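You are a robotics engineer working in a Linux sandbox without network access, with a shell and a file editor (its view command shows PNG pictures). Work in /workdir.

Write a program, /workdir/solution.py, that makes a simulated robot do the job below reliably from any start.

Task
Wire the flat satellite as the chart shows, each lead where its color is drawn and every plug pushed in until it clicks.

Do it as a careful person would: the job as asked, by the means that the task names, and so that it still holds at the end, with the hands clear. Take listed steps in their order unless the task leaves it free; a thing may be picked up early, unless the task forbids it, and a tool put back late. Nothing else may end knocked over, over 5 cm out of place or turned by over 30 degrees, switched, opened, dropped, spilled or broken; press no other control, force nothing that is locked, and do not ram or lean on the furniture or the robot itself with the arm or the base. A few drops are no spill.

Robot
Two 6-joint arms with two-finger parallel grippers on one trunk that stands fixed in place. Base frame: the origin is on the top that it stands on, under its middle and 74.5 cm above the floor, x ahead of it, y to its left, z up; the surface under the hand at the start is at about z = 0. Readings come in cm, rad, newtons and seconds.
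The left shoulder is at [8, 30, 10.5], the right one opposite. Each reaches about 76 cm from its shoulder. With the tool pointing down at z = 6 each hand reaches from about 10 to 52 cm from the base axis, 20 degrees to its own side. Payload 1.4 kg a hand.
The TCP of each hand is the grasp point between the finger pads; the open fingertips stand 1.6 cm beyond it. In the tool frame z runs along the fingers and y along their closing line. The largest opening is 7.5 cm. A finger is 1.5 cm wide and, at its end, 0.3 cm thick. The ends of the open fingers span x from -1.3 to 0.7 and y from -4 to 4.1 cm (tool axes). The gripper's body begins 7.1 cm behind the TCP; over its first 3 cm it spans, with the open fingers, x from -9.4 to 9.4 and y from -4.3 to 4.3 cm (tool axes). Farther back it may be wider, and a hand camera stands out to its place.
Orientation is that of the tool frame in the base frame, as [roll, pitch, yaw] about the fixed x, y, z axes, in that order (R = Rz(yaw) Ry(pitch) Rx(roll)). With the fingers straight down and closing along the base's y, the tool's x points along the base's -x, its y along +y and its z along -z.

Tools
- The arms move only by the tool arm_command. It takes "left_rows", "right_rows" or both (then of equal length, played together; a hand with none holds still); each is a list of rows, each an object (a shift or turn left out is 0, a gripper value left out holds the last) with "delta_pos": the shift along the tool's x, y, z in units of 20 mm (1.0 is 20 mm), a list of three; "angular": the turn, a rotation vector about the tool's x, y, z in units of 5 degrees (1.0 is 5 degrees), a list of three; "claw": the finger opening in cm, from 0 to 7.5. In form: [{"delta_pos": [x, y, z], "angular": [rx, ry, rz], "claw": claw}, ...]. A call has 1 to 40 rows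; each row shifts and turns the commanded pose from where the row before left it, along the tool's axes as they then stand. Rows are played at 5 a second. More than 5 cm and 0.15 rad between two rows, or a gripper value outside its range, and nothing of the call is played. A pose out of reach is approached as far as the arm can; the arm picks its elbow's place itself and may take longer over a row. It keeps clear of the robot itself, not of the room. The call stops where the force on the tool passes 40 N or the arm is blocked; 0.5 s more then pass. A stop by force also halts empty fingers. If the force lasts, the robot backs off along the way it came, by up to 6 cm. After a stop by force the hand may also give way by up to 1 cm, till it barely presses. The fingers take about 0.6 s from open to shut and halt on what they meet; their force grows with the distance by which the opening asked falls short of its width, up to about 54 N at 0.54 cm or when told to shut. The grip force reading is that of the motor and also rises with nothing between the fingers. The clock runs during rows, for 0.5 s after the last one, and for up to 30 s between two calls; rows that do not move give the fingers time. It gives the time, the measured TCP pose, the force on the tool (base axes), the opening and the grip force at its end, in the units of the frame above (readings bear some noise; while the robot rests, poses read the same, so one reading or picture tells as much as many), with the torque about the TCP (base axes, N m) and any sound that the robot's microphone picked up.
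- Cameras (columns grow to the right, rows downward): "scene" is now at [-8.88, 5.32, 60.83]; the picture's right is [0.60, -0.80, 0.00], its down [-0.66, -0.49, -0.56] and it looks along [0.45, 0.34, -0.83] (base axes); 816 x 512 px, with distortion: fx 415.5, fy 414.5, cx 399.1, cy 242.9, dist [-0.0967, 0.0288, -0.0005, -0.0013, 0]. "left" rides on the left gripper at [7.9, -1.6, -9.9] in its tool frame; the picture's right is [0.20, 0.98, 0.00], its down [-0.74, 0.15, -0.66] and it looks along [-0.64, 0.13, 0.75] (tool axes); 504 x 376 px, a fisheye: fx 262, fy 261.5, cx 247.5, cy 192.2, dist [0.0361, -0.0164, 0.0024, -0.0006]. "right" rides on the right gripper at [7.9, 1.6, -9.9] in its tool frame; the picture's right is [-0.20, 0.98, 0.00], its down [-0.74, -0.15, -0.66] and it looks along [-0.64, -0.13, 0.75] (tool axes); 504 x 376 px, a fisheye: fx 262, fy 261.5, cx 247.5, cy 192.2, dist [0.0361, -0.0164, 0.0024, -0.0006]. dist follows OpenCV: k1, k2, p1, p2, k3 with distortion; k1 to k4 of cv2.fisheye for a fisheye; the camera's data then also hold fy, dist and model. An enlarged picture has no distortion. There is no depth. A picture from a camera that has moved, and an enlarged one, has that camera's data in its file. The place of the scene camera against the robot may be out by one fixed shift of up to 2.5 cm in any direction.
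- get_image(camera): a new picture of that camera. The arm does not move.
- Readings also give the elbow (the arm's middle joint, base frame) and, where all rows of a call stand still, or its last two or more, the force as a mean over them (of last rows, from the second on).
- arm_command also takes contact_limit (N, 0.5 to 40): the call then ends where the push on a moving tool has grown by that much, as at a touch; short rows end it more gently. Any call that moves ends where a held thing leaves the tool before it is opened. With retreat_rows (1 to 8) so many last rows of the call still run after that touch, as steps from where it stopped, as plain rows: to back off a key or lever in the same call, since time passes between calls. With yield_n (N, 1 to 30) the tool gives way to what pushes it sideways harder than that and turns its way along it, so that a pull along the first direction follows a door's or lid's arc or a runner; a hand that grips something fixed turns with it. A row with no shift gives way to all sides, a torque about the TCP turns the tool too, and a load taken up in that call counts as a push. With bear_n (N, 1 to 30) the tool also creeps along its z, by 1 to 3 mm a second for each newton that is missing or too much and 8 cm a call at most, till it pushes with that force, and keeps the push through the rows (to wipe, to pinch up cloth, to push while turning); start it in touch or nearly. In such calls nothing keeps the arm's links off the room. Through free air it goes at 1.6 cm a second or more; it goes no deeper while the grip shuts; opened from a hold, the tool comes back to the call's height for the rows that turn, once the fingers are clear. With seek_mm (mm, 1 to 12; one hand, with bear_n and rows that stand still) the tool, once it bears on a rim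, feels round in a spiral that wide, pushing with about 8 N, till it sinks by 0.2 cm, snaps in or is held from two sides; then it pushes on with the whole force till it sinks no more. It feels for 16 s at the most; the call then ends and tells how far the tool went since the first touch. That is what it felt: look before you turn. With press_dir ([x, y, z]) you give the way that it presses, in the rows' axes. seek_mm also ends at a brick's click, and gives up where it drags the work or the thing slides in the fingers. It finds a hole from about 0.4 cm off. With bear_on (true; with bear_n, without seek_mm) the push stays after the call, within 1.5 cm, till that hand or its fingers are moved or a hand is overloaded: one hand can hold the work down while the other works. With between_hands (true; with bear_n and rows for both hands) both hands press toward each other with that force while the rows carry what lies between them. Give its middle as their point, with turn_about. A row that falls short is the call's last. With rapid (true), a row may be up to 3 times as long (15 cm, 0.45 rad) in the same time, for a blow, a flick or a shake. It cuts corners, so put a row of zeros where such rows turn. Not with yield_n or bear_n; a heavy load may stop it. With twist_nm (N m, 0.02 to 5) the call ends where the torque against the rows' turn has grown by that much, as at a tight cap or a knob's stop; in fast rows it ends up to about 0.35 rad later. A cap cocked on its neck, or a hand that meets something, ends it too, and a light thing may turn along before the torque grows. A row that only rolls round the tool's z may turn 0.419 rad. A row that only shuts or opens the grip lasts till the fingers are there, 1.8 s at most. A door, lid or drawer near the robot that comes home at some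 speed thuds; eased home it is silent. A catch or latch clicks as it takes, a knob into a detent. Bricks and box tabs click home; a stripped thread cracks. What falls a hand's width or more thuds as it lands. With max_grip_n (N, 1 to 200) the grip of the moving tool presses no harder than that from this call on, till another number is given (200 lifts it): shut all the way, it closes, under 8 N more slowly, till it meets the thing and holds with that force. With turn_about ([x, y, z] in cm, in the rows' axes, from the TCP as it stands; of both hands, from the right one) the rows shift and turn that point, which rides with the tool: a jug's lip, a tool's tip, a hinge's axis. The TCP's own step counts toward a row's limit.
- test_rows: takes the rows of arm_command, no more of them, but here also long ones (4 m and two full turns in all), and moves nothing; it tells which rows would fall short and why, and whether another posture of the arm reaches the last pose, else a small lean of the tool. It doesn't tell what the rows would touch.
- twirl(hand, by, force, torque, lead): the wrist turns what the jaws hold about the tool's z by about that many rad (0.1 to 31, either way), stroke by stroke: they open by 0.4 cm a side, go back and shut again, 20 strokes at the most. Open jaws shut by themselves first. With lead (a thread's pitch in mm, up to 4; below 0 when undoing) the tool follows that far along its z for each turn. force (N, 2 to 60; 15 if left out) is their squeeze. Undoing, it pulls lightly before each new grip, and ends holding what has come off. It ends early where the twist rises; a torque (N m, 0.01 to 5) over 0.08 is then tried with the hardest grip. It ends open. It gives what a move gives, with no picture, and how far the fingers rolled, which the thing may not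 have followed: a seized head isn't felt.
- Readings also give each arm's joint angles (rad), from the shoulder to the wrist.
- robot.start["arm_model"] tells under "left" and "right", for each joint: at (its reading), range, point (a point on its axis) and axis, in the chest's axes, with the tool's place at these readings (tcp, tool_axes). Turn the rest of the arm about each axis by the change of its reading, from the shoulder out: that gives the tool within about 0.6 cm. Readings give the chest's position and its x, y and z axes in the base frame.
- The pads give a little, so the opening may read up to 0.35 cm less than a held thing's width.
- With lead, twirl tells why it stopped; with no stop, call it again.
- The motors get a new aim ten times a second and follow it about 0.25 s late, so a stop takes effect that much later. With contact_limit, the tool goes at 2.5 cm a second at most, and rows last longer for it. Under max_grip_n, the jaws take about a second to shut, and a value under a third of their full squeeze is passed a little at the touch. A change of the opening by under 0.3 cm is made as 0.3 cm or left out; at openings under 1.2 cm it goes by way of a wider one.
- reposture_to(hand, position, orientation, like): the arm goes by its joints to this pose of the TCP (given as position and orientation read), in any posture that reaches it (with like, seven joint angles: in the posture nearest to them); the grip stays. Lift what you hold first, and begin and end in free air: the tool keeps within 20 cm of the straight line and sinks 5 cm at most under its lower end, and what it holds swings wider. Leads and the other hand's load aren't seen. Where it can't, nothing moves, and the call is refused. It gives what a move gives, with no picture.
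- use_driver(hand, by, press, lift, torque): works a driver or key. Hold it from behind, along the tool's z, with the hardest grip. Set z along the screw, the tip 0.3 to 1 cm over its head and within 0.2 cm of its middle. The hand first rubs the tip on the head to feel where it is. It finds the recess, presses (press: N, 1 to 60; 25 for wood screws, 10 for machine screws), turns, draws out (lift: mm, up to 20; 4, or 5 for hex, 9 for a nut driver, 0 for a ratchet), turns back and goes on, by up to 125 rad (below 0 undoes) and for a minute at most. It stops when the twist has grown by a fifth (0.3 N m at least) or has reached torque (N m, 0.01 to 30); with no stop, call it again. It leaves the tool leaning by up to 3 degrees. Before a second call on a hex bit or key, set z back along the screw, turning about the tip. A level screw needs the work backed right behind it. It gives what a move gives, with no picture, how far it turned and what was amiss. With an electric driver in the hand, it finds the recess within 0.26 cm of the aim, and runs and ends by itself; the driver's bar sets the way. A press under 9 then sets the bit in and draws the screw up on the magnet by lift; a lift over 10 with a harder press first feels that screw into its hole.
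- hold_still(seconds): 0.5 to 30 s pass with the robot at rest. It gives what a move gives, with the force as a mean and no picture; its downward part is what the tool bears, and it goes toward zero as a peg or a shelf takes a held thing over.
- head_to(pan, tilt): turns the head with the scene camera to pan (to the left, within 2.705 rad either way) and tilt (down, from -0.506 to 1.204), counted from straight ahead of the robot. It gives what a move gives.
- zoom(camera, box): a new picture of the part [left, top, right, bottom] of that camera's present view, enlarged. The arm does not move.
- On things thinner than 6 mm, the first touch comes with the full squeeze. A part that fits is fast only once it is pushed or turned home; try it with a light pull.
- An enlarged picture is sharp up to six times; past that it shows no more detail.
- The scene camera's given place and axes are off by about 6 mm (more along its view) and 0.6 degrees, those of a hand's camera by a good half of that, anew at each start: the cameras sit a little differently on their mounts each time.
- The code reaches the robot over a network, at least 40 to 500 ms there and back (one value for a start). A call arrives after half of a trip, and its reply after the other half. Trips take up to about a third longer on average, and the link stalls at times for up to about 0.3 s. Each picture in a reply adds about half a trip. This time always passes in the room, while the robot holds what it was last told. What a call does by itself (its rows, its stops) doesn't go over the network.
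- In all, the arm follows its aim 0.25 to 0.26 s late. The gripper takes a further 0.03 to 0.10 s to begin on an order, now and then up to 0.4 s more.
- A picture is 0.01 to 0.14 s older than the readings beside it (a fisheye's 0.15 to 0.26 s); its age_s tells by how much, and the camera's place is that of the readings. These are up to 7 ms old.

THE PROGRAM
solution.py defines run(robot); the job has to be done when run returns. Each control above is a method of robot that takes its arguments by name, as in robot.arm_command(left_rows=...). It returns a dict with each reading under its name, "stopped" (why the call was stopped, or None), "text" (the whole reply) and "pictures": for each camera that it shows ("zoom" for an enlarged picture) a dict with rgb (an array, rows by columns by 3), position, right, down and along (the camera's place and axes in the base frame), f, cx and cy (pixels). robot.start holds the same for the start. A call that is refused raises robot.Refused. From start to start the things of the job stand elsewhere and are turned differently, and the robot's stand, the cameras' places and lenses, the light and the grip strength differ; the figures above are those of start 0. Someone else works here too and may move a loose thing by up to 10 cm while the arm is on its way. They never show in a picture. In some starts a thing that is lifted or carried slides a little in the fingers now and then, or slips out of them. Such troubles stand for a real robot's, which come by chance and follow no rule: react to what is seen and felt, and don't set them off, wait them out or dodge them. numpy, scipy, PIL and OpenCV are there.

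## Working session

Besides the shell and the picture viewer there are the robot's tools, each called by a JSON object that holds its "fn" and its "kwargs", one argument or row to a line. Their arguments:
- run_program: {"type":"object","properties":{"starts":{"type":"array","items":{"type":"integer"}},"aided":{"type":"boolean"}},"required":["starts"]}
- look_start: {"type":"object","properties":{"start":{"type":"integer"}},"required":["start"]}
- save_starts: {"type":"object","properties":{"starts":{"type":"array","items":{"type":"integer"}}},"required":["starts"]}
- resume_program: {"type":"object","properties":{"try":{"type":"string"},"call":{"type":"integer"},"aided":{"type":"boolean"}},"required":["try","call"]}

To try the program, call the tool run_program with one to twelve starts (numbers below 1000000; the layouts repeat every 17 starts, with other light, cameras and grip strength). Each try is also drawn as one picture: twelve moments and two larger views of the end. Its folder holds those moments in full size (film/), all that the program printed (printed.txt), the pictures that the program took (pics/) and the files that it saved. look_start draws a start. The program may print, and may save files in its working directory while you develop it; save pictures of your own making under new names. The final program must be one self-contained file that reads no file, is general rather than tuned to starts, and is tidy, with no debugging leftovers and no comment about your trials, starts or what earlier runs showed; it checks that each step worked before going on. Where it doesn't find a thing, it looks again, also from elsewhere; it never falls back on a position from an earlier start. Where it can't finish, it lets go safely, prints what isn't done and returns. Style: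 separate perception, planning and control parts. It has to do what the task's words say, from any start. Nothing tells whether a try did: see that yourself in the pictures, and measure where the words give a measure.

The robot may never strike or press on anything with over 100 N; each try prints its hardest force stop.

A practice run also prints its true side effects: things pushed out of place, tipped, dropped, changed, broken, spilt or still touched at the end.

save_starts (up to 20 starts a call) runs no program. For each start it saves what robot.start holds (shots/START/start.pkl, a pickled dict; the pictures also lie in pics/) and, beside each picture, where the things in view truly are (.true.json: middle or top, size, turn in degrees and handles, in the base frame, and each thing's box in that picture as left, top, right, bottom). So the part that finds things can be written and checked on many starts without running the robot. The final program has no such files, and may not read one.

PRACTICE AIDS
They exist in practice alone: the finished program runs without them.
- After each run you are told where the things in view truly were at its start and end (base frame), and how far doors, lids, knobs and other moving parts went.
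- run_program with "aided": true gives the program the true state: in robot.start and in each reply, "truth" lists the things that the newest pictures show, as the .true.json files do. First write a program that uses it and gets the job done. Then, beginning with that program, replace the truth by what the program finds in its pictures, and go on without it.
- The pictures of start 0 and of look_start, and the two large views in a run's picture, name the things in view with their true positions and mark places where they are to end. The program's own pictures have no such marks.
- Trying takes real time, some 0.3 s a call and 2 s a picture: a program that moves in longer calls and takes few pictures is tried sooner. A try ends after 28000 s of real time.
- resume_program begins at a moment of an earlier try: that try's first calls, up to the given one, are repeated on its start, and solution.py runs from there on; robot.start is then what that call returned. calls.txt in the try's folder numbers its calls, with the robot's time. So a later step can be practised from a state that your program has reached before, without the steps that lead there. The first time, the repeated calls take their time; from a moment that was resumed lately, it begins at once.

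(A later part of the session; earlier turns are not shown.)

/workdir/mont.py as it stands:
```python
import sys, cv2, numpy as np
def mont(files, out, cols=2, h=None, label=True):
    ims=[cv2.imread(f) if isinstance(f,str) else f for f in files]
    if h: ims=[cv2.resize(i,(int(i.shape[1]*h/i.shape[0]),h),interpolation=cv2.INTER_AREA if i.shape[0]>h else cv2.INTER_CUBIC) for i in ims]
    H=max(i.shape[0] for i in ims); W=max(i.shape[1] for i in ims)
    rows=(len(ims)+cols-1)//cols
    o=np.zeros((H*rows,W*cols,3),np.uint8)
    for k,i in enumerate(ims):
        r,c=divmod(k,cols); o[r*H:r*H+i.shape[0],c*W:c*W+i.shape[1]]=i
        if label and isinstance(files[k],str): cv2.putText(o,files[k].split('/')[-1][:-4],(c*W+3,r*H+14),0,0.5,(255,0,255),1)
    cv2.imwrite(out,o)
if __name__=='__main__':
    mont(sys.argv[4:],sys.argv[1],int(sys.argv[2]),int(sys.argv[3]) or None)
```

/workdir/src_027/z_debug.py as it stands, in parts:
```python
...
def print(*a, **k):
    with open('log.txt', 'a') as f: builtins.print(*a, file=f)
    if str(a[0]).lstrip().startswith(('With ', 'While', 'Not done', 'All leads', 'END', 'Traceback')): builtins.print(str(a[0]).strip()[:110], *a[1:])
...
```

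{"fn": "run_program", "kwargs": {
  "starts": [200,201,202,203,204,205,206,207,208,209,210,211],
  "aided": false
}}

```text
start 200: the program ran to its end; ended at 942 s after 579 calls; force stops 0; side effects: none; picture: runs/027_start200/film.png
truly, at the start (base frame, cm): red lead middle [24.3, 50.3, 0.4]; red plug middle [14.6, 47.7, 0.7], turned -65.0 degrees; red plug middle [16.5, 43.8, 0.7], turned -65.0 degrees; orange lead middle [26.9, 51.6, 0.5]; orange plug middle [18.0, 56.3, 0.7], turned -106.0 degrees; orange plug middle [16.6, 52.0, 0.7], turned -102.0 degrees; yellow lead middle [43.8, 63.8, 0.3]; yellow plug middle [34.3, 67.1, 0.8], turned -97.0 degrees; yellow plug middle [33.8, 63.0, 0.8], turned -97.0 degrees; blue lead middle [45.1, -11.1, 0.3]; blue plug middle [36.1, -5.9, 0.8], turned -96.0 degrees; blue plug middle [35.7, -10.1, 0.8], turned -96.0 degrees; green lead middle [25.7, -4.8, 0.3]; green plug middle [15.6, -4.0, 0.8], turned -83.0 degrees; green plug middle [16.1, -8.2, 0.8], turned -83.0 degrees; wiring chart middle [56.9, 11.1, 13.3], turned -87.0 degrees
truly, at the end (base frame, cm): red lead middle [35.5, 38.2, 12.3]; red plug middle [28.4, 33.5, 4.9], turned -99.0 degrees; red plug middle [40.0, 35.0, 4.9], turned -80.0 degrees; orange lead middle [36.0, 31.6, 6.6]; orange plug middle [28.4, 24.5, 4.9], turned -116.0 degrees; orange plug middle [40.0, 30.0, 4.9], turned -100.0 degrees; yellow lead middle [43.5, 18.1, 5.4]; yellow plug middle [40.0, 15.3, 4.9], turned -135.0 degrees; yellow plug middle [40.0, 25.0, 4.9], turned -83.0 degrees; blue lead middle [35.9, 16.1, 12.8]; blue plug middle [40.0, 9.7, 4.9], turned -106.0 degrees; blue plug middle [28.3, 19.5, 4.9], turned -68.0 degrees;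 green lead middle [33.9, 9.7, 9.7]; green plug middle [28.4, 6.0, 4.9], turned -109.0 degrees; green plug middle [28.4, 14.5, 4.9], turned -53.0 degrees
The yellow plug clicked into POWER B.
The yellow plug clicked into RADIO POWER.
The blue plug clicked into RADIO LINK.
The blue plug clicked into COMPUTER LINK.
The orange plug clicked into POWER A.
With the orange lead: the plug does not turn upright in this grip.
The orange plug clicked into COMPUTER POWER.
The green plug clicked into SENSOR OUT.
With the green lead: the plug does not turn upright in this grip.
The green plug clicked into COMPUTER SUN.
The red plug clicked into POWER BAT.
The red plug clicked into BATTERY OUT.
All leads are plugged in.

start 201: the program ran to its end; ended at 926 s after 483 calls; force stops 0; side effects: none; picture: runs/027_start201/film.png
truly, at the start (base frame, cm): red lead middle [36.2, 45.8, 0.3]; red plug middle [26.3, 47.2, 0.8], turned -86.0 degrees; red plug middle [26.6, 43.0, 0.8], turned -86.0 degrees; orange lead middle [20.0, 44.7, 0.4]; orange plug middle [13.6, 43.7, 0.8], turned -113.0 degrees; orange plug middle [12.0, 39.8, 0.8], turned -113.0 degrees; yellow lead middle [18.4, 51.9, 0.3]; yellow plug middle [8.3, 52.5, 0.8], turned -81.0 degrees; yellow plug middle [9.0, 48.4, 0.8], turned -81.0 degrees; blue lead middle [33.4, -24.0, 0.3]; blue plug middle [24.8, -18.8, 0.8], turned -110.0 degrees; blue plug middle [23.4, -22.7, 0.8], turned -110.0 degrees; green lead middle [18.6, -1.4, 0.5]; green plug middle [11.1, 5.6, 0.8], turned -118.0 degrees; green plug middle [9.1, 1.9, 0.8], turned -118.0 degrees; heater collar middle [25.5, 103.0, 1.4], turned -90.0 degrees
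truly, at the end (base frame, cm): red lead middle [30.1, 35.3, 13.5]; red plug middle [23.3, 33.5, 4.9], turned -158.0 degrees; red plug middle [35.0, 35.0, 4.9], turned -75.0 degrees; orange lead middle [29.3, 29.2, 7.5]; orange plug middle [35.0, 30.0, 4.9], turned -84.0 degrees; orange plug middle [23.4, 24.5, 4.9], turned -50.0 degrees; yellow lead middle [37.4, 16.1, 7.0]; yellow plug middle [35.0, 25.0, 4.9], turned -82.0 degrees; yellow plug middle [35.0, 15.3, 4.9], turned 66.0 degrees; blue lead middle [31.8, 16.6, 11.7]; blue plug middle [35.0, 9.7, 4.9], turned -89.0 degrees; blue plug middle [23.4, 19.5, 4.9], turned -19.0 degrees; green lead middle [27.3, 10.5, 12.3]; green plug middle [23.4, 6.0, 4.9], turned -113.0 degrees; green plug middle [23.4, 14.5, 4.9], turned -63.0 degrees
The yellow plug clicked into POWER B.
With the yellow lead: the plug does not turn upright in this grip.
With the yellow lead: the plug does not turn upright in this grip.
The yellow plug clicked into RADIO POWER.
The blue plug clicked into RADIO LINK.
The blue plug clicked into COMPUTER LINK.
The orange plug clicked into POWER A.
The orange plug clicked into COMPUTER POWER.
The green plug clicked into SENSOR OUT.
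The green plug clicked into COMPUTER SUN.
The red plug clicked into POWER BAT.
The red plug clicked into BATTERY OUT.
All leads are plugged in.

start 202: the program ran to its end; ended at 1221 s after 611 calls; force stops 0; side effects: none; picture: runs/027_start202/film.png
truly, at the start (base frame, cm): red lead middle [30.2, 36.9, 2.8]; red plug middle [21.2, 39.9, 0.7], turned -93.0 degrees; red plug middle [20.9, 35.6, 0.8], turned -93.0 degrees; orange lead middle [42.9, 47.5, 0.3]; orange plug middle [36.6, 55.5, 0.8], turned -129.0 degrees; orange plug middle [33.9, 52.2, 0.8], turned -129.0 degrees; yellow lead middle [41.5, 62.8, 0.3]; yellow plug middle [31.4, 62.2, 0.8], turned -98.0 degrees; blue lead middle [25.1, -14.0, 0.3]; blue plug middle [16.4, -9.0, 0.8], turned -108.0 degrees; blue plug middle [15.1, -12.9, 0.8], turned -108.0 degrees; green lead middle [30.8, -3.8, 0.3]; green plug middle [22.0, 1.1, 0.8], turned -107.0 degrees; green plug middle [20.7, -2.9, 0.8], turned -107.0 degrees
truly, at the end (base frame, cm): red lead middle [42.9, 32.6, 8.1]; red plug middle [33.4, 33.5, 4.9], turned -140.0 degrees; red plug middle [44.9, 34.9, 5.0], turned -18.0 degrees; orange lead middle [40.3, 29.4, 6.3]; orange plug middle [45.0, 30.0, 4.9], turned 148.0 degrees; orange plug middle [33.4, 24.5, 4.9], turned 29.0 degrees; yellow lead middle [48.5, 17.9, 5.3]; yellow plug middle [45.0, 15.3, 4.9], turned -147.0 degrees; yellow plug middle [45.0, 25.0, 4.9], turned -83.0 degrees; blue lead middle [40.4, 11.1, 6.5]; blue plug middle [45.0, 9.7, 4.9], turned -83.0 degrees; blue plug middle [33.4, 19.5, 4.9], turned -50.0 degrees; green lead middle [38.0, 10.3, 11.7]; green plug middle [33.4, 6.0, 4.9], turned -125.0 degrees; green plug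 middle [33.4, 14.5, 4.9], turned -39.0 degrees
The yellow plug clicked into POWER B.
The yellow plug clicked into RADIO POWER.
The blue plug clicked into RADIO LINK.
The blue plug clicked into COMPUTER LINK.
The orange plug clicked into POWER A.
The orange plug clicked into COMPUTER POWER.
The green plug clicked into SENSOR OUT.
The green plug clicked into COMPUTER SUN.
The red plug clicked into POWER BAT.
With the red lead: the red plug is not where it was seen.
With the red lead: the red plug is not where it was seen.
With the red lead: the fingers missed the plug in POWER BAT.
With the red lead: the plug does not turn upright in this grip.
The red plug clicked into BATTERY OUT.
The red plug has come out of POWER BAT.
With the red lead: the plug is not plain to see in the fingers.
The red plug clicked into POWER BAT.
All leads are plugged in.

start 203: the program ran to its end; ended at 976 s after 577 calls; force stops 0; side effects: none; picture: runs/027_start203/film.png
truly, at the start (base frame, cm): red lead middle [28.3, 49.5, 0.3]; red plug middle [18.9, 45.8, 0.8], turned -56.0 degrees; red plug middle [21.2, 42.3, 0.8], turned -56.0 degrees; orange lead middle [28.7, 59.0, 0.3]; orange plug middle [19.4, 55.0, 0.8], turned -54.0 degrees; orange plug middle [21.9, 51.6, 0.8], turned -54.0 degrees; yellow lead middle [38.6, 72.1, 0.3]; yellow plug middle [28.5, 71.3, 0.8], turned -73.0 degrees; yellow plug middle [29.7, 67.3, 0.8], turned -73.0 degrees; blue lead middle [20.9, -6.9, 0.3]; blue plug middle [10.9, -8.7, 0.8], turned -68.0 degrees; blue plug middle [12.5, -12.6, 0.8], turned -68.0 degrees; green lead middle [21.9, -1.6, 0.5]; green plug middle [14.8, 5.7, 0.8], turned -120.0 degrees; green plug middle [12.7, 2.1, 0.8], turned -120.0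 degrees; wiring chart middle [57.5, 22.4, 13.3], turned -89.0 degrees
truly, at the end (base frame, cm): red lead middle [36.1, 39.0, 10.5]; red plug middle [28.4, 33.5, 4.9], turned -104.0 degrees; red plug middle [40.0, 35.0, 4.9], turned -78.0 degrees; orange lead middle [36.4, 31.3, 6.6]; orange plug middle [28.4, 24.5, 4.9], turned -144.0 degrees; orange plug middle [40.0, 30.0, 4.9], turned -78.0 degrees; yellow lead middle [42.9, 17.0, 5.4]; yellow plug middle [40.0, 15.3, 4.9], turned -114.0 degrees; yellow plug middle [40.0, 25.0, 4.9], turned -83.0 degrees; blue lead middle [36.2, 11.2, 6.8]; blue plug middle [40.0, 9.7, 4.9], turned -106.0 degrees; blue plug middle [28.3, 19.5, 4.9], turned -4.0 degrees; green lead middle [32.9, 8.8, 6.8]; green plug middle [28.3, 14.5, 4.9], turned -89.0 degrees; green plug middle [28.4, 6.0, 4.9], turned -110.0 degrees
The yellow plug clicked into POWER B.
With the yellow lead: the plug does not turn upright in this grip.
The yellow plug clicked into RADIO POWER.
The blue plug clicked into RADIO LINK.
With the blue lead: the plug does not turn upright in this grip.
The blue plug clicked into COMPUTER LINK.
The orange plug clicked into POWER A.
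The orange plug clicked into COMPUTER POWER.
The green plug clicked into SENSOR OUT.
With the green lead: the plug does not turn upright in this grip.
The green plug clicked into COMPUTER SUN.
The red plug clicked into POWER BAT.
The red plug clicked into BATTERY OUT.
All leads are plugged in.

start 204: the program ran to its end; ended at 872 s after 510 calls; force stops 0; side effects: none; picture: runs/027_start204/film.png
truly, at the start (base frame, cm): red lead middle [23.2, 46.8, 0.5]; red plug middle [13.0, 46.2, 0.7], turned -74.0 degrees; orange lead middle [25.8, 48.6, 0.4]; orange plug middle [17.7, 55.0, 0.8], turned -115.0 degrees; orange plug middle [16.3, 51.0, 0.8], turned -119.0 degrees; yellow lead middle [16.1, 63.6, 0.3]; yellow plug middle [6.8, 59.7, 0.8], turned -55.0 degrees; yellow plug middle [9.2, 56.2, 0.8], turned -55.0 degrees; blue lead middle [34.5, -13.8, 0.3]; blue plug middle [24.5, -12.9, 0.8], turned -83.0 degrees; blue plug middle [24.9, -17.0, 0.8], turned -83.0 degrees; green lead middle [24.6, -6.9, 0.3]; green plug middle [14.4, -6.7, 0.8], turned -79.0 degrees; green plug middle [15.2, -10.8, 0.8], turned -79.0 degrees; wiring chart middle [50.8, 19.3, 13.3], turned -91.0 degrees
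truly, at the end (base frame, cm): red lead middle [31.4, 39.2, 9.6]; red plug middle [23.4, 33.5, 4.9], turned -117.0 degrees; red plug middle [35.0, 35.0, 4.9], turned -97.0 degrees; orange lead middle [31.7, 31.1, 6.5]; orange plug middle [23.4, 24.5, 4.9], turned -165.0 degrees; orange plug middle [35.0, 30.0, 4.9], turned -100.0 degrees; yellow lead middle [40.3, 20.0, 8.8]; yellow plug middle [35.0, 15.3, 4.9], turned -161.0 degrees; yellow plug middle [35.0, 25.0, 4.9], turned -83.0 degrees; blue lead middle [31.9, 16.9, 11.6]; blue plug middle [35.0, 9.7, 4.9], turned -79.0 degrees; blue plug middle [23.3, 19.5, 4.9], turned -41.0 degrees; green lead middle [28.9, 10.1, 9.3]; green plug middle [23.4, 6.0, 4.9], turned -114.0 degrees; green plug middle [23.4, 14.5, 4.9], turned -27.0 degrees
The yellow plug clicked into POWER B.
The yellow plug clicked into RADIO POWER.
The blue plug clicked into RADIO LINK.
The blue plug clicked into COMPUTER LINK.
The orange plug clicked into POWER A.
The orange plug clicked into COMPUTER POWER.
The green plug clicked into SENSOR OUT.
With the green lead: the left arm fell short.
The green plug clicked into COMPUTER SUN.
The red plug clicked into POWER BAT.
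The red plug clicked into BATTERY OUT.
All leads are plugged in.

start 205: the program ran to its end; ended at 994 s after 539 calls; force stops 0; side effects: none; picture: runs/027_start205/film.png
truly, at the start (base frame, cm): red lead middle [23.8, 35.5, 0.6]; red plug middle [14.6, 34.1, 0.8], turned -69.0 degrees; red plug middle [16.1, 30.2, 0.8], turned -69.0 degrees; orange lead middle [44.0, 49.2, 0.3]; orange plug middle [35.5, 54.6, 0.8], turned -110.0 degrees; orange plug middle [34.1, 50.6, 0.8], turned -110.0 degrees; yellow lead middle [36.7, 65.8, 0.3]; yellow plug middle [27.3, 69.4, 0.8], turned -99.0 degrees; yellow plug middle [26.7, 65.2, 0.8], turned -99.0 degrees; blue lead middle [47.1, -11.6, 0.3]; blue plug middle [37.5, -14.6, 0.8], turned -61.0 degrees; blue plug middle [39.6, -18.3, 0.8], turned -61.0 degrees; green lead middle [30.2, -10.0, 0.3]; green plug middle [23.3, -2.6, 0.8], turned -125.0 degrees; green plug middle [20.9, -6.1, 0.8], turned -125.0 degrees
truly, at the end (base frame, cm): red lead middle [43.0, 36.9, 6.8]; red plug middle [33.4, 33.5, 4.9], turned -154.0 degrees; red plug middle [45.0, 35.0, 4.9], turned -107.0 degrees; orange lead middle [40.2, 31.2, 6.4]; orange plug middle [33.4, 24.5, 4.9], turned -143.0 degrees; orange plug middle [45.0, 30.0, 4.9], turned -105.0 degrees; yellow lead middle [48.1, 17.2, 5.4]; yellow plug middle [45.0, 15.3, 4.9], turned -137.0 degrees; yellow plug middle [45.0, 25.0, 4.9], turned -83.0 degrees; blue lead middle [38.9, 11.0, 6.2]; blue plug middle [45.0, 9.7, 4.9], turned -128.0 degrees; blue plug middle [33.4, 19.5, 4.9], turned -71.0 degrees; green lead middle [38.4, 9.6, 10.3]; green plug middle [33.4, 6.0, 4.9], turned -126.0 degrees; green plug middle [33.4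, 14.5, 4.9], turned -22.0 degrees
The yellow plug clicked into POWER B.
The yellow plug clicked into RADIO POWER.
With the blue lead: the plug does not turn upright in this grip.
The blue plug clicked into RADIO LINK.
With the blue lead: the fingers missed the plug.
With the blue lead: the plug does not turn upright in this grip.
The blue plug clicked into COMPUTER LINK.
The orange plug clicked into POWER A.
With the orange lead: the plug does not turn upright in this grip.
The orange plug clicked into COMPUTER POWER.
The green plug clicked into SENSOR OUT.
The green plug clicked into COMPUTER SUN.
The red plug clicked into POWER BAT.
The red plug clicked into BATTERY OUT.
All leads are plugged in.

start 206: the program ran to its end; ended at 999 s after 506 calls; force stops 0; side effects: none; picture: runs/027_start206/film.png
truly, at the start (base frame, cm): red lead middle [26.0, 38.9, 0.5]; red plug middle [16.9, 35.3, 0.8], turned -64.0 degrees; red plug middle [18.8, 31.5, 0.8], turned -64.0 degrees; orange lead middle [28.3, 42.7, 0.6]; orange plug middle [20.8, 49.3, 0.8], turned -123.0 degrees; orange plug middle [18.5, 45.8, 0.8], turned -123.0 degrees; yellow lead middle [48.4, 75.8, 0.3]; yellow plug middle [39.4, 71.2, 0.8], turned -51.0 degrees; yellow plug middle [42.0, 68.0, 0.8], turned -51.0 degrees; blue lead middle [24.9, -16.5, 0.3]; blue plug middle [16.6, -10.8, 0.8], turned -113.0 degrees; blue plug middle [15.0, -14.6, 0.8], turned -113.0 degrees; green lead middle [29.4, -0.1, 0.5]; green plug middle [21.1, 6.2, 0.8], turned -109.0 degrees; green plug middle [19.8, 2.2, 0.8], turned -109.0 degrees; heater collar middle [35.5, 103.0, 1.4], turned -90.0 degrees
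truly, at the end (base frame, cm): red lead middle [39.0, 37.7, 4.6]; red plug middle [33.4, 33.5, 4.9], turned 107.0 degrees; red plug middle [45.0, 35.1, 4.9], turned -101.0 degrees; orange lead middle [41.2, 31.2, 6.8]; orange plug middle [33.4, 24.5, 4.9], turned -146.0 degrees; orange plug middle [45.0, 30.0, 4.9], turned -100.0 degrees; yellow lead middle [49.7, 19.0, 7.4]; yellow plug middle [45.0, 15.3, 4.9], turned 180.0 degrees; yellow plug middle [45.0, 25.0, 4.9], turned -83.0 degrees; blue lead middle [40.6, 11.2, 6.9]; blue plug middle [45.0, 9.7, 4.9], turned -107.0 degrees; blue plug middle [33.4, 19.5, 4.9], turned -26.0 degrees; green lead middle [38.5, 9.8, 8.4]; green plug middle [33.4, 6.0, 4.9], turned -125.0 degrees; green plug middle [33.4, 14.5, 4.9], turned -67.0 degrees
The yellow plug clicked into POWER B.
With the yellow lead: the plug does not turn upright in this grip.
The yellow plug clicked into RADIO POWER.
The blue plug clicked into RADIO LINK.
The blue plug clicked into COMPUTER LINK.
The orange plug clicked into POWER A.
The orange plug clicked into COMPUTER POWER.
The green plug clicked into SENSOR OUT.
With the green lead: the plug does not turn upright in this grip.
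The green plug clicked into COMPUTER SUN.
The red plug clicked into POWER BAT.
The red plug clicked into BATTERY OUT.
All leads are plugged in.

start 207: the program ran to its end; ended at 1324 s after 798 calls; force stops 1, the hardest at 42 N; side effects: none; picture: runs/027_start207/film.png
truly, at the start (base frame, cm): red lead middle [34.3, 41.9, 0.3]; red plug middle [25.8, 46.3, 0.8], turned -115.0 degrees; red plug middle [24.0, 42.5, 0.8], turned -115.0 degrees; orange lead middle [45.6, 52.4, 0.3]; orange plug middle [35.7, 54.8, 0.8], turned -92.0 degrees; orange plug middle [35.6, 50.6, 0.8], turned -92.0 degrees; yellow lead middle [37.0, 68.8, 0.3]; yellow plug middle [27.2, 66.1, 0.8], turned -63.0 degrees; yellow plug middle [29.1, 62.4, 0.8], turned -63.0 degrees; blue lead middle [28.9, -8.0, 0.3]; blue plug middle [19.6, -11.9, 0.8], turned -56.0 degrees; blue plug middle [22.0, -15.3, 0.8], turned -56.0 degrees; green lead middle [45.4, -6.8, 0.3]; green plug middle [36.4, -6.1, 0.8], turned -90.0 degrees; green plug middle [36.4, -10.3, 0.8], turned -89.0 degrees; heater collar middle [35.5, 103.0, 1.4], turned -90.0 degrees
truly, at the end (base frame, cm): red lead middle [41.0, 37.4, 4.6]; red plug middle [33.4, 33.5, 4.9], turned -142.0 degrees; red plug middle [45.1, 35.0, 4.9], turned -85.0 degrees; orange lead middle [40.5, 29.8, 5.6]; orange plug middle [33.4, 24.5, 4.9], turned 56.0 degrees; orange plug middle [45.0, 30.0, 4.9], turned -60.0 degrees; yellow lead middle [48.2, 17.0, 5.4]; yellow plug middle [45.0, 15.3, 4.9], turned -115.0 degrees; yellow plug middle [45.0, 25.0, 4.9], turned -84.0 degrees; blue lead middle [39.1, 10.5, 5.5]; blue plug middle [45.0, 9.7, 4.9], turned -113.0 degrees; blue plug middle [33.3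, 19.5, 5.0], turned -55.0 degrees; green lead middle [37.5, 9.4, 10.5]; green plug middle [33.4, 6.0, 4.9], turned -128.0 degrees; green plug middle [33.4, 14.5, 4.9], turned -72.0 degrees
The yellow plug clicked into POWER B.
The yellow plug clicked into RADIO POWER.
The blue plug clicked into RADIO LINK.
With the blue lead: the plug does not turn upright in this grip.
The blue plug clicked into COMPUTER LINK.
The orange plug clicked into POWER A.
The orange plug clicked into COMPUTER POWER.
The green plug clicked into SENSOR OUT.
The green plug clicked into COMPUTER SUN.
The red plug clicked into POWER BAT.
With the red lead: the plug does not turn upright in this grip.
The red plug clicked into BATTERY OUT.
The orange plug has come out of POWER A.
The orange plug has come out of COMPUTER POWER.
With the orange lead: the orange plug is not where it was seen.
With the orange lead: the left arm stopped in row 6 (left hand): the force on the tool passed its limit at 42 N (the readings are from after the stop); the commanded pose is now the measured one.
With the orange lead: the fingers missed the plug.
With the orange lead: the orange plug is not where it was seen.
With the orange lead: the orange plug is not where it was seen.
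With the orange lead: the plug does not turn upright in this grip.
The orange plug clicked into POWER A.
With the orange lead: the orange plug is not where it was seen.
With the orange lead: the orange plug is not where it was seen.
With the orange lead: the orange plug is not where it was seen.
The orange plug clicked into POWER A.
The orange plug clicked into COMPUTER POWER.
All leads are plugged in.

start 208: the program ran to its end; ended at 807 s after 494 calls; force stops 0; side effects: none; picture: runs/027_start208/film.png
truly, at the start (base frame, cm): red lead middle [31.8, 51.3, 0.3]; red plug middle [21.9, 49.1, 0.8], turned -64.0 degrees; red plug middle [23.9, 44.7, 0.8], turned -62.0 degrees; orange lead middle [21.4, 48.0, 0.3]; orange plug middle [11.3, 47.2, 0.8], turned -73.0 degrees; orange plug middle [12.5, 43.1, 0.8], turned -73.0 degrees; yellow lead middle [17.3, 65.6, 0.3]; yellow plug middle [7.6, 68.6, 0.8], turned -95.0 degrees; yellow plug middle [7.2, 64.5, 0.8], turned -95.0 degrees; blue lead middle [13.9, -9.7, 0.3]; blue plug middle [3.8, -9.7, 0.8], turned -78.0 degrees; blue plug middle [4.7, -13.8, 0.8], turned -78.0 degrees; green lead middle [24.9, -7.5, 0.4]; green plug middle [15.2, -4.5, 0.8], turned -95.0 degrees; green plug middle [14.8, -8.7, 0.8], turned -95.0 degrees; wiring chart middle [46.3, 23.6, 13.3], turned -85.0 degrees
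truly, at the end (base frame, cm): red lead middle [25.3, 29.2, 10.4]; red plug middle [18.4, 33.5, 4.9], turned 152.0 degrees; red plug middle [30.0, 35.0, 4.9], turned -74.0 degrees; orange lead middle [25.9, 22.1, 8.7]; orange plug middle [18.4, 24.4, 4.9], turned 139.0 degrees; orange plug middle [30.0, 30.0, 4.9], turned -96.0 degrees; yellow lead middle [32.7, 16.8, 5.4]; yellow plug middle [30.0, 15.3, 4.9], turned -143.0 degrees; yellow plug middle [30.0, 25.0, 4.9], turned -88.0 degrees; blue lead middle [24.3, 10.9, 7.3]; blue plug middle [30.0, 9.7, 4.9], turned -117.0 degrees; blue plug middle [18.4, 19.5, 4.9], turned -26.0 degrees; green lead middle [23.3, 9.2, 10.4]; green plug middle [18.4, 14.5, 4.9], turned -109.0 degrees; green plug middle [18.4, 6.0, 4.9], turned -120.0 degrees
The yellow plug clicked into POWER B.
The yellow plug clicked into RADIO POWER.
With the blue lead: the left arm stopped in row 14 (left hand): the arm was blocked (arm near the robot's body); the commanded pose is now the measured one.
The blue plug clicked into RADIO LINK.
With the blue lead: the plug does not turn upright in this grip.
The blue plug clicked into COMPUTER LINK.
The orange plug clicked into POWER A.
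The orange plug clicked into COMPUTER POWER.
The green plug clicked into SENSOR OUT.
The green plug clicked into COMPUTER SUN.
The red plug clicked into POWER BAT.
The red plug clicked into BATTERY OUT.
All leads are plugged in.

start 209: the program ran to its end; ended at 1176 s after 622 calls; force stops 0; side effects: none; picture: runs/027_start209/film.png
truly, at the start (base frame, cm): red lead middle [23.2, 36.9, 0.7]; red plug middle [17.6, 37.4, 0.8], turned -130.0 degrees; red plug middle [14.9, 34.2, 0.8], turned -130.0 degrees; orange lead middle [44.3, 54.7, 0.3]; orange plug middle [34.2, 54.8, 0.8], turned -78.0 degrees; orange plug middle [35.1, 50.7, 0.8], turned -78.0 degrees; yellow lead middle [35.8, 72.9, 0.3]; yellow plug middle [26.5, 68.8, 0.8], turned -54.0 degrees; yellow plug middle [29.0, 65.4, 0.8], turned -54.0 degrees; blue lead middle [45.5, -18.0, 0.3]; blue plug middle [36.0, -14.6, 0.8], turned -97.0 degrees; blue plug middle [35.5, -18.8, 0.8], turned -97.0 degrees; green lead middle [35.1, -10.1, 0.3]; green plug middle [27.2, -4.0, 0.8], turned -120.0 degrees; green plug middle [25.1, -7.6, 0.8], turned -120.0 degrees
truly, at the end (base frame, cm): red lead middle [41.9, 37.9, 7.6]; red plug middle [45.0, 34.8, 5.2], turned -99.0 degrees; red plug middle [33.4, 33.5, 4.9], turned 92.0 degrees; orange lead middle [41.3, 30.9, 6.3]; orange plug middle [33.5, 24.5, 4.9], turned -131.0 degrees; orange plug middle [45.0, 30.0, 4.9], turned -101.0 degrees; yellow lead middle [48.2, 17.3, 5.4]; yellow plug middle [45.0, 15.3, 4.9], turned -139.0 degrees; yellow plug middle [45.0, 25.0, 4.9], turned -83.0 degrees; blue lead middle [40.3, 11.5, 6.5]; blue plug middle [33.4, 19.5, 4.9], turned 61.0 degrees; blue plug middle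 [45.0, 9.7, 4.9], turned -101.0 degrees; green lead middle [38.8, 9.8, 10.2]; green plug middle [33.4, 6.0, 4.9], turned -104.0 degrees; green plug middle [33.4, 14.5, 4.9], turned -47.0 degrees
The yellow plug clicked into POWER B.
With the yellow lead: the plug does not turn upright in this grip.
The yellow plug clicked into RADIO POWER.
With the blue lead: the plug does not turn upright in this grip.
With the blue lead: the plug does not turn upright in this grip.
The blue plug clicked into RADIO LINK.
With the blue lead: the plug does not turn upright in this grip.
The blue plug clicked into COMPUTER LINK.
The orange plug clicked into POWER A.
With the orange lead: the plug does not turn upright in this grip.
The orange plug clicked into COMPUTER POWER.
The green plug clicked into SENSOR OUT.
The green plug clicked into COMPUTER SUN.
The red plug clicked into POWER BAT.
With the red lead: the plug does not turn upright in this grip.
The red plug clicked into BATTERY OUT.
All leads are plugged in.

start 210: the program ran to its end; ended at 1099 s after 571 calls; force stops 1, the hardest at 43 N; side effects: none; picture: runs/027_start210/film.png
truly, at the start (base frame, cm): red lead middle [28.6, 42.9, 0.3]; red plug middle [19.5, 47.0, 0.8], turned -106.0 degrees; red plug middle [18.4, 43.0, 0.8], turned -106.0 degrees; orange lead middle [18.3, 51.8, 0.3]; orange plug middle [8.6, 48.8, 0.8], turned -61.0 degrees; orange plug middle [10.7, 45.1, 0.8], turned -61.0 degrees; yellow lead middle [38.7, 73.6, 0.3]; yellow plug middle [29.2, 70.3, 0.8], turned -59.0 degrees; yellow plug middle [31.4, 66.7, 0.8], turned -59.0 degrees; blue lead middle [20.6, -15.9, 0.3]; blue plug middle [11.3, -12.2, 0.8], turned -100.0 degrees; blue plug middle [10.5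, -16.3, 0.8], turned -100.0 degrees; green lead middle [32.2, -1.9, 0.3]; green plug middle [21.9, -3.3, 0.8], turned -53.0 degrees; green plug middle [24.4, -6.7, 0.8], turned -53.0 degrees; wiring chart middle [51.7, 21.5, 13.3], turned -88.0 degrees
truly, at the end (base frame, cm): red lead middle [29.5, 37.6, 5.2]; red plug middle [23.4, 33.5, 4.9], turned -114.0 degrees; red plug middle [34.9, 35.0, 5.0], turned -74.0 degrees; orange lead middle [31.0, 25.5, 12.2]; orange plug middle [35.0, 30.0, 4.9], turned -73.0 degrees; orange plug middle [23.4, 24.5, 4.9], turned 0.0 degrees; yellow lead middle [38.5, 19.4, 5.1]; yellow plug middle [35.0, 15.3, 4.9], turned 178.0 degrees; yellow plug middle [35.0, 25.0, 4.9], turned -83.0 degrees; blue lead middle [29.8, 11.1, 6.4]; blue plug middle [35.0, 9.7, 4.9], turned -89.0 degrees; blue plug middle [23.4, 19.5, 4.9], turned -35.0 degrees; green lead middle [28.3, 9.7, 7.2]; green plug middle [23.4, 14.5, 4.9], turned -157.0 degrees; green plug middle [23.4, 6.0, 4.9], turned -136.0 degrees
The yellow plug clicked into POWER B.
With the yellow lead: the yellow plug is not where it was seen.
With the yellow lead: the yellow plug is not where it was seen.
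The yellow plug clicked into POWER B.
The yellow plug clicked into RADIO POWER.
The blue plug clicked into RADIO LINK.
With the blue lead: the left arm stopped in row 4 (left hand): the force on the tool passed its limit at 43 N (the readings are from after the stop); the commanded pose is now the measured one.
With the blue lead: the plug does not turn upright in this grip.
The blue plug clicked into COMPUTER LINK.
The orange plug clicked into POWER A.
The orange plug clicked into COMPUTER POWER.
The green plug clicked into SENSOR OUT.
The green plug clicked into COMPUTER SUN.
The red plug clicked into POWER BAT.
With the red lead: the fingers missed the plug.
The red plug clicked into BATTERY OUT.
All leads are plugged in.

start 211: the program ran to its end; ended at 1251 s after 739 calls; force stops 0; side effects: none; picture: runs/027_start211/film.png
truly, at the start (base frame, cm): red lead middle [34.4, 48.2, 0.3]; red plug middle [24.3, 47.3, 0.8], turned -72.0 degrees; red plug middle [25.6, 43.4, 0.8], turned -73.0 degrees; orange lead middle [19.8, 48.0, 0.3]; orange plug middle [10.8, 52.7, 0.8], turned -105.0 degrees; orange plug middle [9.7, 48.7, 0.8], turned -105.0 degrees; yellow lead middle [15.7, 64.3, 0.3]; yellow plug middle [5.6, 62.9, 0.8], turned -70.0 degrees; yellow plug middle [7.1, 59.0, 0.8], turned -70.0 degrees; blue lead middle [21.0, -6.0, 0.3]; blue plug middle [11.0, -4.6, 0.8], turned -86.0 degrees; blue plug middle [11.3, -8.8, 0.8], turned -86.0 degrees; green lead middle [15.5, 3.4, 0.5]; green plug middle [7.2, 8.9, 0.8], turned -80.0 degrees; green plug middle [7.9, 4.8, 0.8], turned -80.0 degrees; wiring chart middle [52.6, 19.9, 13.3], turned -88.0 degrees
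truly, at the end (base frame, cm): red lead middle [30.9, 38.0, 9.0]; red plug middle [23.4, 33.5, 4.9], turned -167.0 degrees; red plug middle [34.9, 35.0, 4.9], turned -140.0 degrees; orange lead middle [31.0, 31.7, 7.3]; orange plug middle [23.4, 24.5, 4.9], turned -137.0 degrees; orange plug middle [35.0, 30.0, 4.9], turned -82.0 degrees; yellow lead middle [37.0, 15.7, 7.1]; yellow plug middle [35.0, 25.0, 4.9], turned -83.0 degrees; yellow plug middle [35.0, 15.3, 4.9], turned 82.0 degrees; blue lead middle [31.9, 16.6, 12.0]; blue plug middle [35.0, 9.7, 4.9], turned -89.0 degrees; blue plug middle [23.3, 19.5, 4.9], turned -41.0 degrees; green lead middle [28.5, 11.5, 9.6]; green plug middle [23.4, 6.0, 4.9], turned -113.0 degrees; green plug middle [23.4, 14.5, 4.9], turned -93.0 degrees
The yellow plug clicked into POWER B.
With the yellow lead: the plug does not turn upright in this grip.
With the yellow lead: the plug is not plain to see in the fingers.
The yellow plug clicked into RADIO POWER.
The blue plug clicked into RADIO LINK.
The blue plug clicked into COMPUTER LINK.
The orange plug clicked into POWER A.
The orange plug clicked into COMPUTER POWER.
The green plug clicked into SENSOR OUT.
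The green plug clicked into COMPUTER SUN.
The red plug clicked into POWER BAT.
The red plug clicked into BATTERY OUT.
All leads are plugged in.
```

```bash
cd /workdir; for s in 202 207 209 210; do ls runs/027_start$s; ls runs/027_start$s/pics | grep png | tail -3; tail -3 runs/027_start$s/calls.txt | cut -c1-200; done; ls runs/027_start209/film
```

```text
calls.txt
film
film.png
pics
printed.txt
solution.py
654_zoom.png
667_scene.png
668_zoom.png
609 1220.1 s head_to
610 1220.5 s get_image
611 1221.0 s zoom
calls.txt
film
film.png
pics
printed.txt
solution.py
839_left.png
854_scene.png
855_zoom.png
796 1323.8 s head_to
797 1323.8 s get_image
798 1323.9 s zoom
calls.txt
film
film.png
pics
printed.txt
solution.py
662_left.png
677_scene.png
678_zoom.png
620 1175.2 s head_to
621 1175.5 s get_image
622 1175.9 s zoom
calls.txt
film
film.png
pics
printed.txt
solution.py
609_zoom.png
623_scene.png
624_zoom.png
569 1098.2 s head_to
570 1098.6 s get_image
571 1099.1 s zoom
00_0s.png
01_36s.png
02_78s.png
03_137s.png
04_219s.png
05_315s.png
06_441s.png
07_606s.png
08_748s.png
09_919s.png
10_1077s.png
11_1176s.png
```

View /workdir/runs/027_start209/film.png

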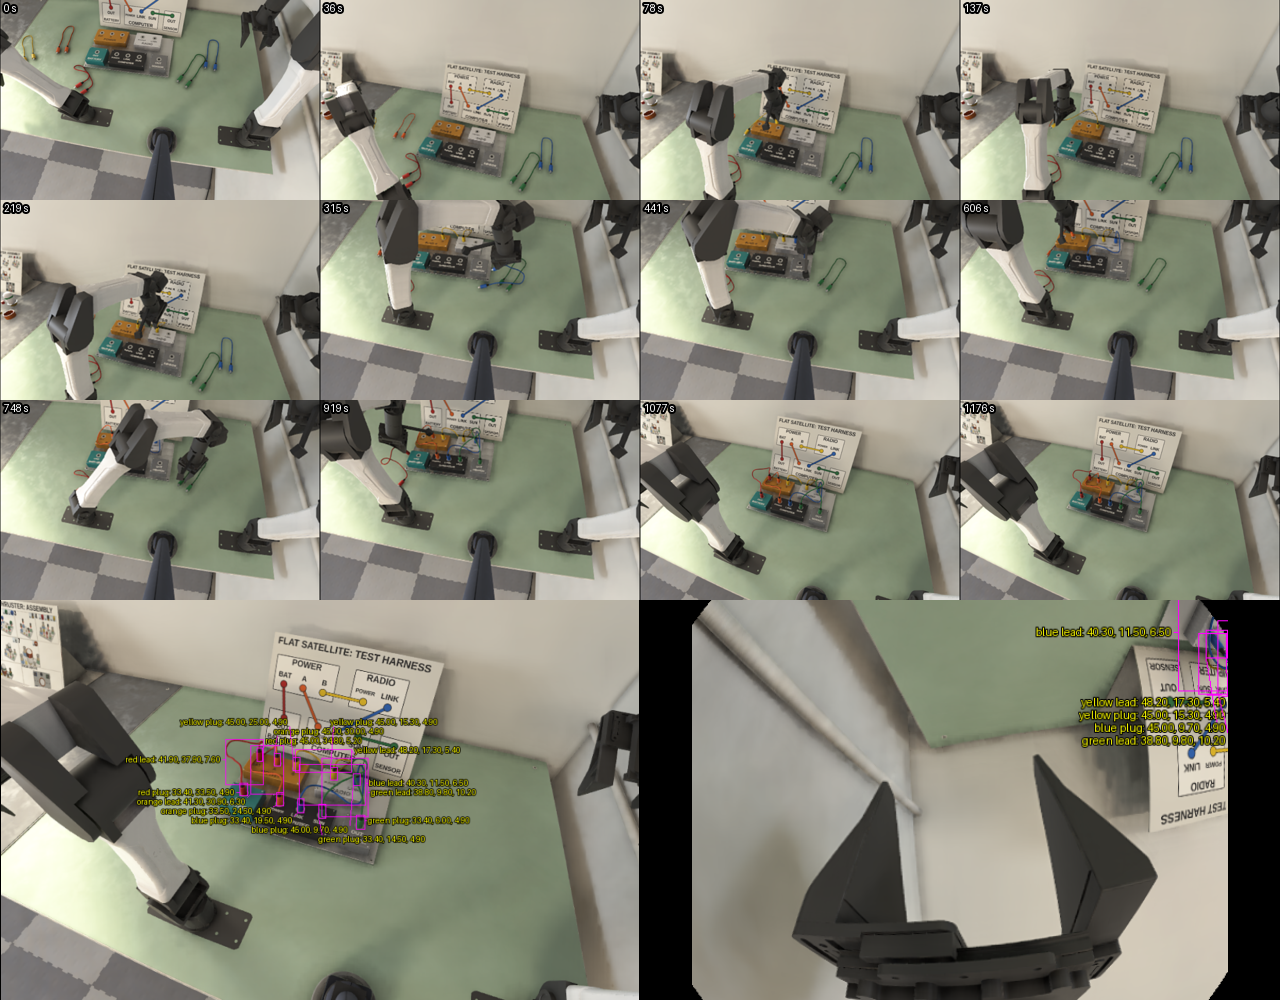

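```bash
cd /workdir && awk '$1>=560' runs/027_start209/calls.txt | cut -c1-150 | tr '\n' ';'; echo; ls runs/027_start209/pics | grep png | tail -22 | tr '\n' ' '
```

```text
560 1055.5 s arm_command;561 1057.1 s arm_command;562 1058.9 s arm_command;563 1060.5 s arm_command;564 1062.1 s arm_command;565 1063.9 s arm_command;566 1065.7 s arm_command;567 1068.1 s arm_command;568 1069.7 s arm_command;569 1071.7 s arm_command;570 1075.5 s arm_command;571 1077.0 s head_to;572 1077.3 s get_image;573 1077.8 s zoom;574 1082.9 s arm_command;575 1083.2 s get_image;576 1085.8 s arm_command;577 1087.2 s arm_command;578 1088.8 s arm_command;579 1090.8 s arm_command;580 1092.7 s arm_command;581 1094.5 s arm_command;582 1096.3 s arm_command;583 1098.1 s arm_command;584 1101.1 s arm_command;585 1102.7 s arm_command;586 1104.7 s arm_command;587 1107.5 s arm_command;588 1107.8 s get_image;589 1110.4 s arm_command;590 1111.8 s arm_command;591 1113.4 s arm_command;592 1114.8 s arm_command;593 1116.8 s arm_command;594 1118.6 s arm_command;595 1120.6 s arm_command;596 1122.7 s arm_command;597 1124.7 s arm_command;598 1128.1 s arm_command;599 1129.7 s arm_command;600 1131.7 s arm_command;601 1136.6 s arm_command;602 1137.8 s head_to;603 1138.1 s get_image;604 1138.5 s zoom;605 1144.4 s arm_command;606 1144.6 s get_image;607 1147.3 s arm_command;608 1148.9 s arm_command;609 1150.3 s arm_command;610 1151.7 s arm_command;611 1153.8 s arm_command;612 1155.5 s arm_command;613 1157.6 s arm_command;614 1159.6 s arm_command;615 1161.6 s arm_command;616 1165.0 s arm_command;617 1166.9 s arm_command;618 1169.1 s arm_command;619 1173.9 s arm_command;620 1175.2 s head_to;621 1175.5 s get_image;622 1175.9 s zoom;
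565_left.png 568_left.png 570_zoom.png 578_zoom.png 586_left.png 588_left.png 590_zoom.png 599_zoom.png 608_zoom.png 610_left.png 611_zoom.png 613_left.png 614_zoom.png 627_scene.png 628_zoom.png 630_left.png 643_left.png 659_scene.png 660_zoom.png 662_left.png 677_scene.png 678_zoom.png 
```

```bash
cd /workdir && python3 - <<'EOF'
import cv2,numpy as np
from mont import mont
d='runs/027_start209/pics/'
ims=[cv2.imread(d+f) for f in ('628_zoom.png','660_zoom.png','678_zoom.png','630_left.png','643_left.png','662_left.png')]
print([i.shape for i in ims])
ims=[i[:i.shape[0]*2//3,:i.shape[1]*6//10] for i in ims[:3]]+ims[3:]
mont(ims,'v/a.png',3,420)
EOF
```

```text
[(510, 816, 3), (510, 816, 3), (510, 816, 3), (376, 504, 3), (376, 504, 3), (376, 504, 3)]
```

View /workdir/v/a.png

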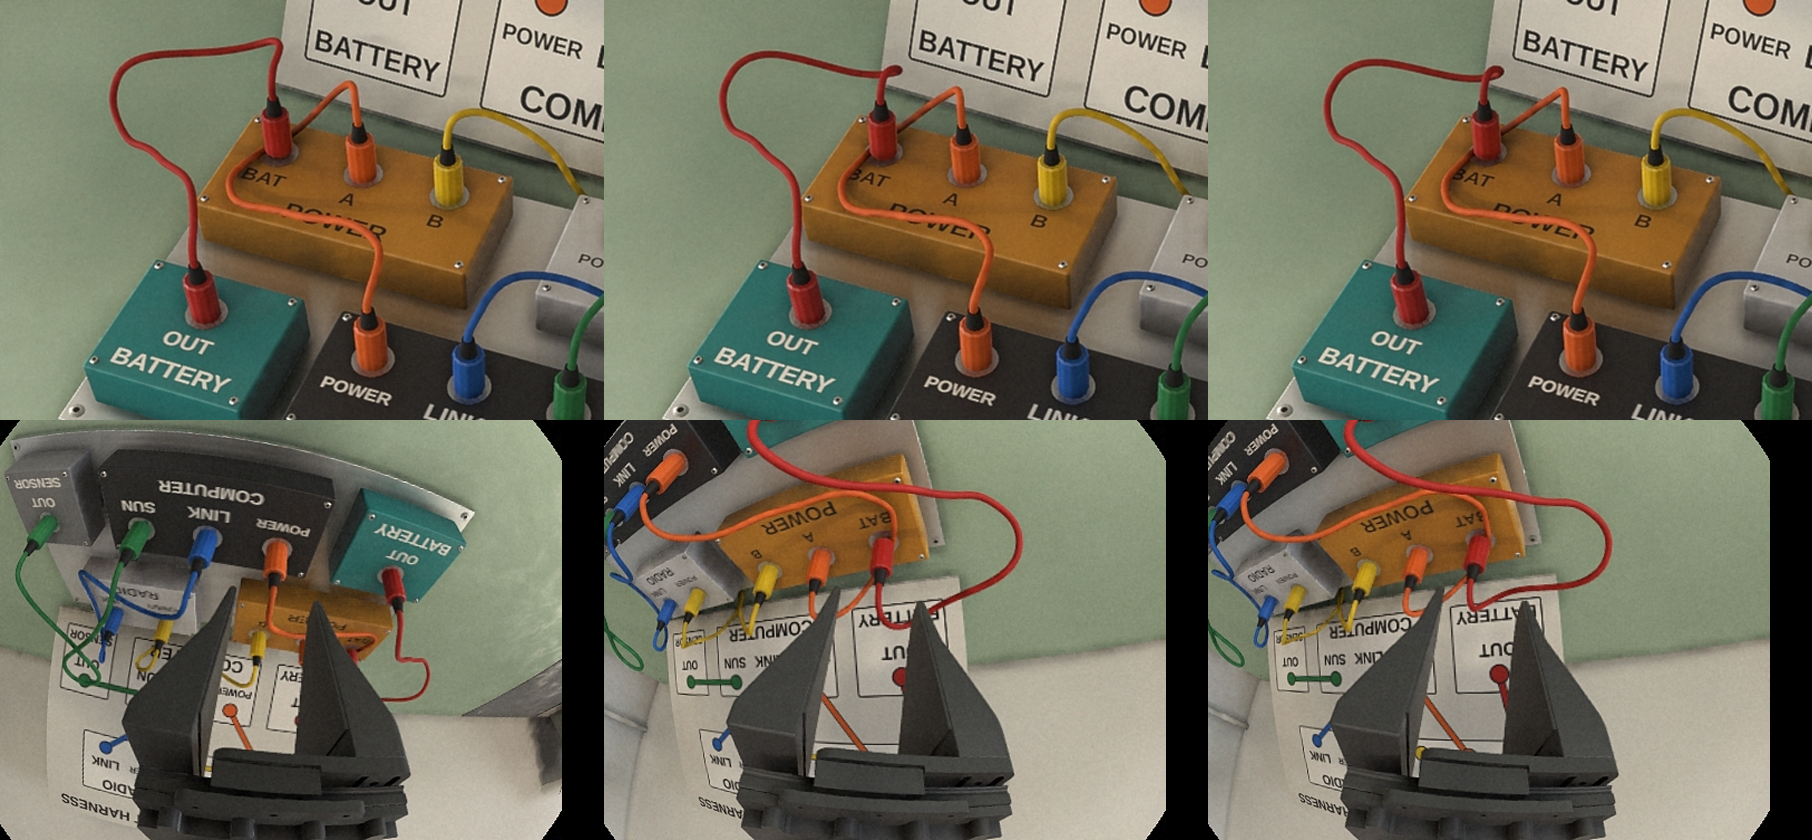

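```bash
cd /workdir && python3 - <<'EOF'
import cv2,numpy as np,glob,os
from mont import mont
ims=[]
for d in sorted(glob.glob('runs/027_*')):
    f=sorted(glob.glob(d+'/pics/*_zoom.png'),key=lambda p:int(os.path.basename(p).split('_')[0]))[-1]
    im=cv2.imread(f)[:430,40:760].copy(); cv2.putText(im,d[-3:],(4,26),0,0.9,(255,0,255),2); ims.append(im)
mont(ims,'v/a.png',3,380)
EOF
```

```text
(no output)
```

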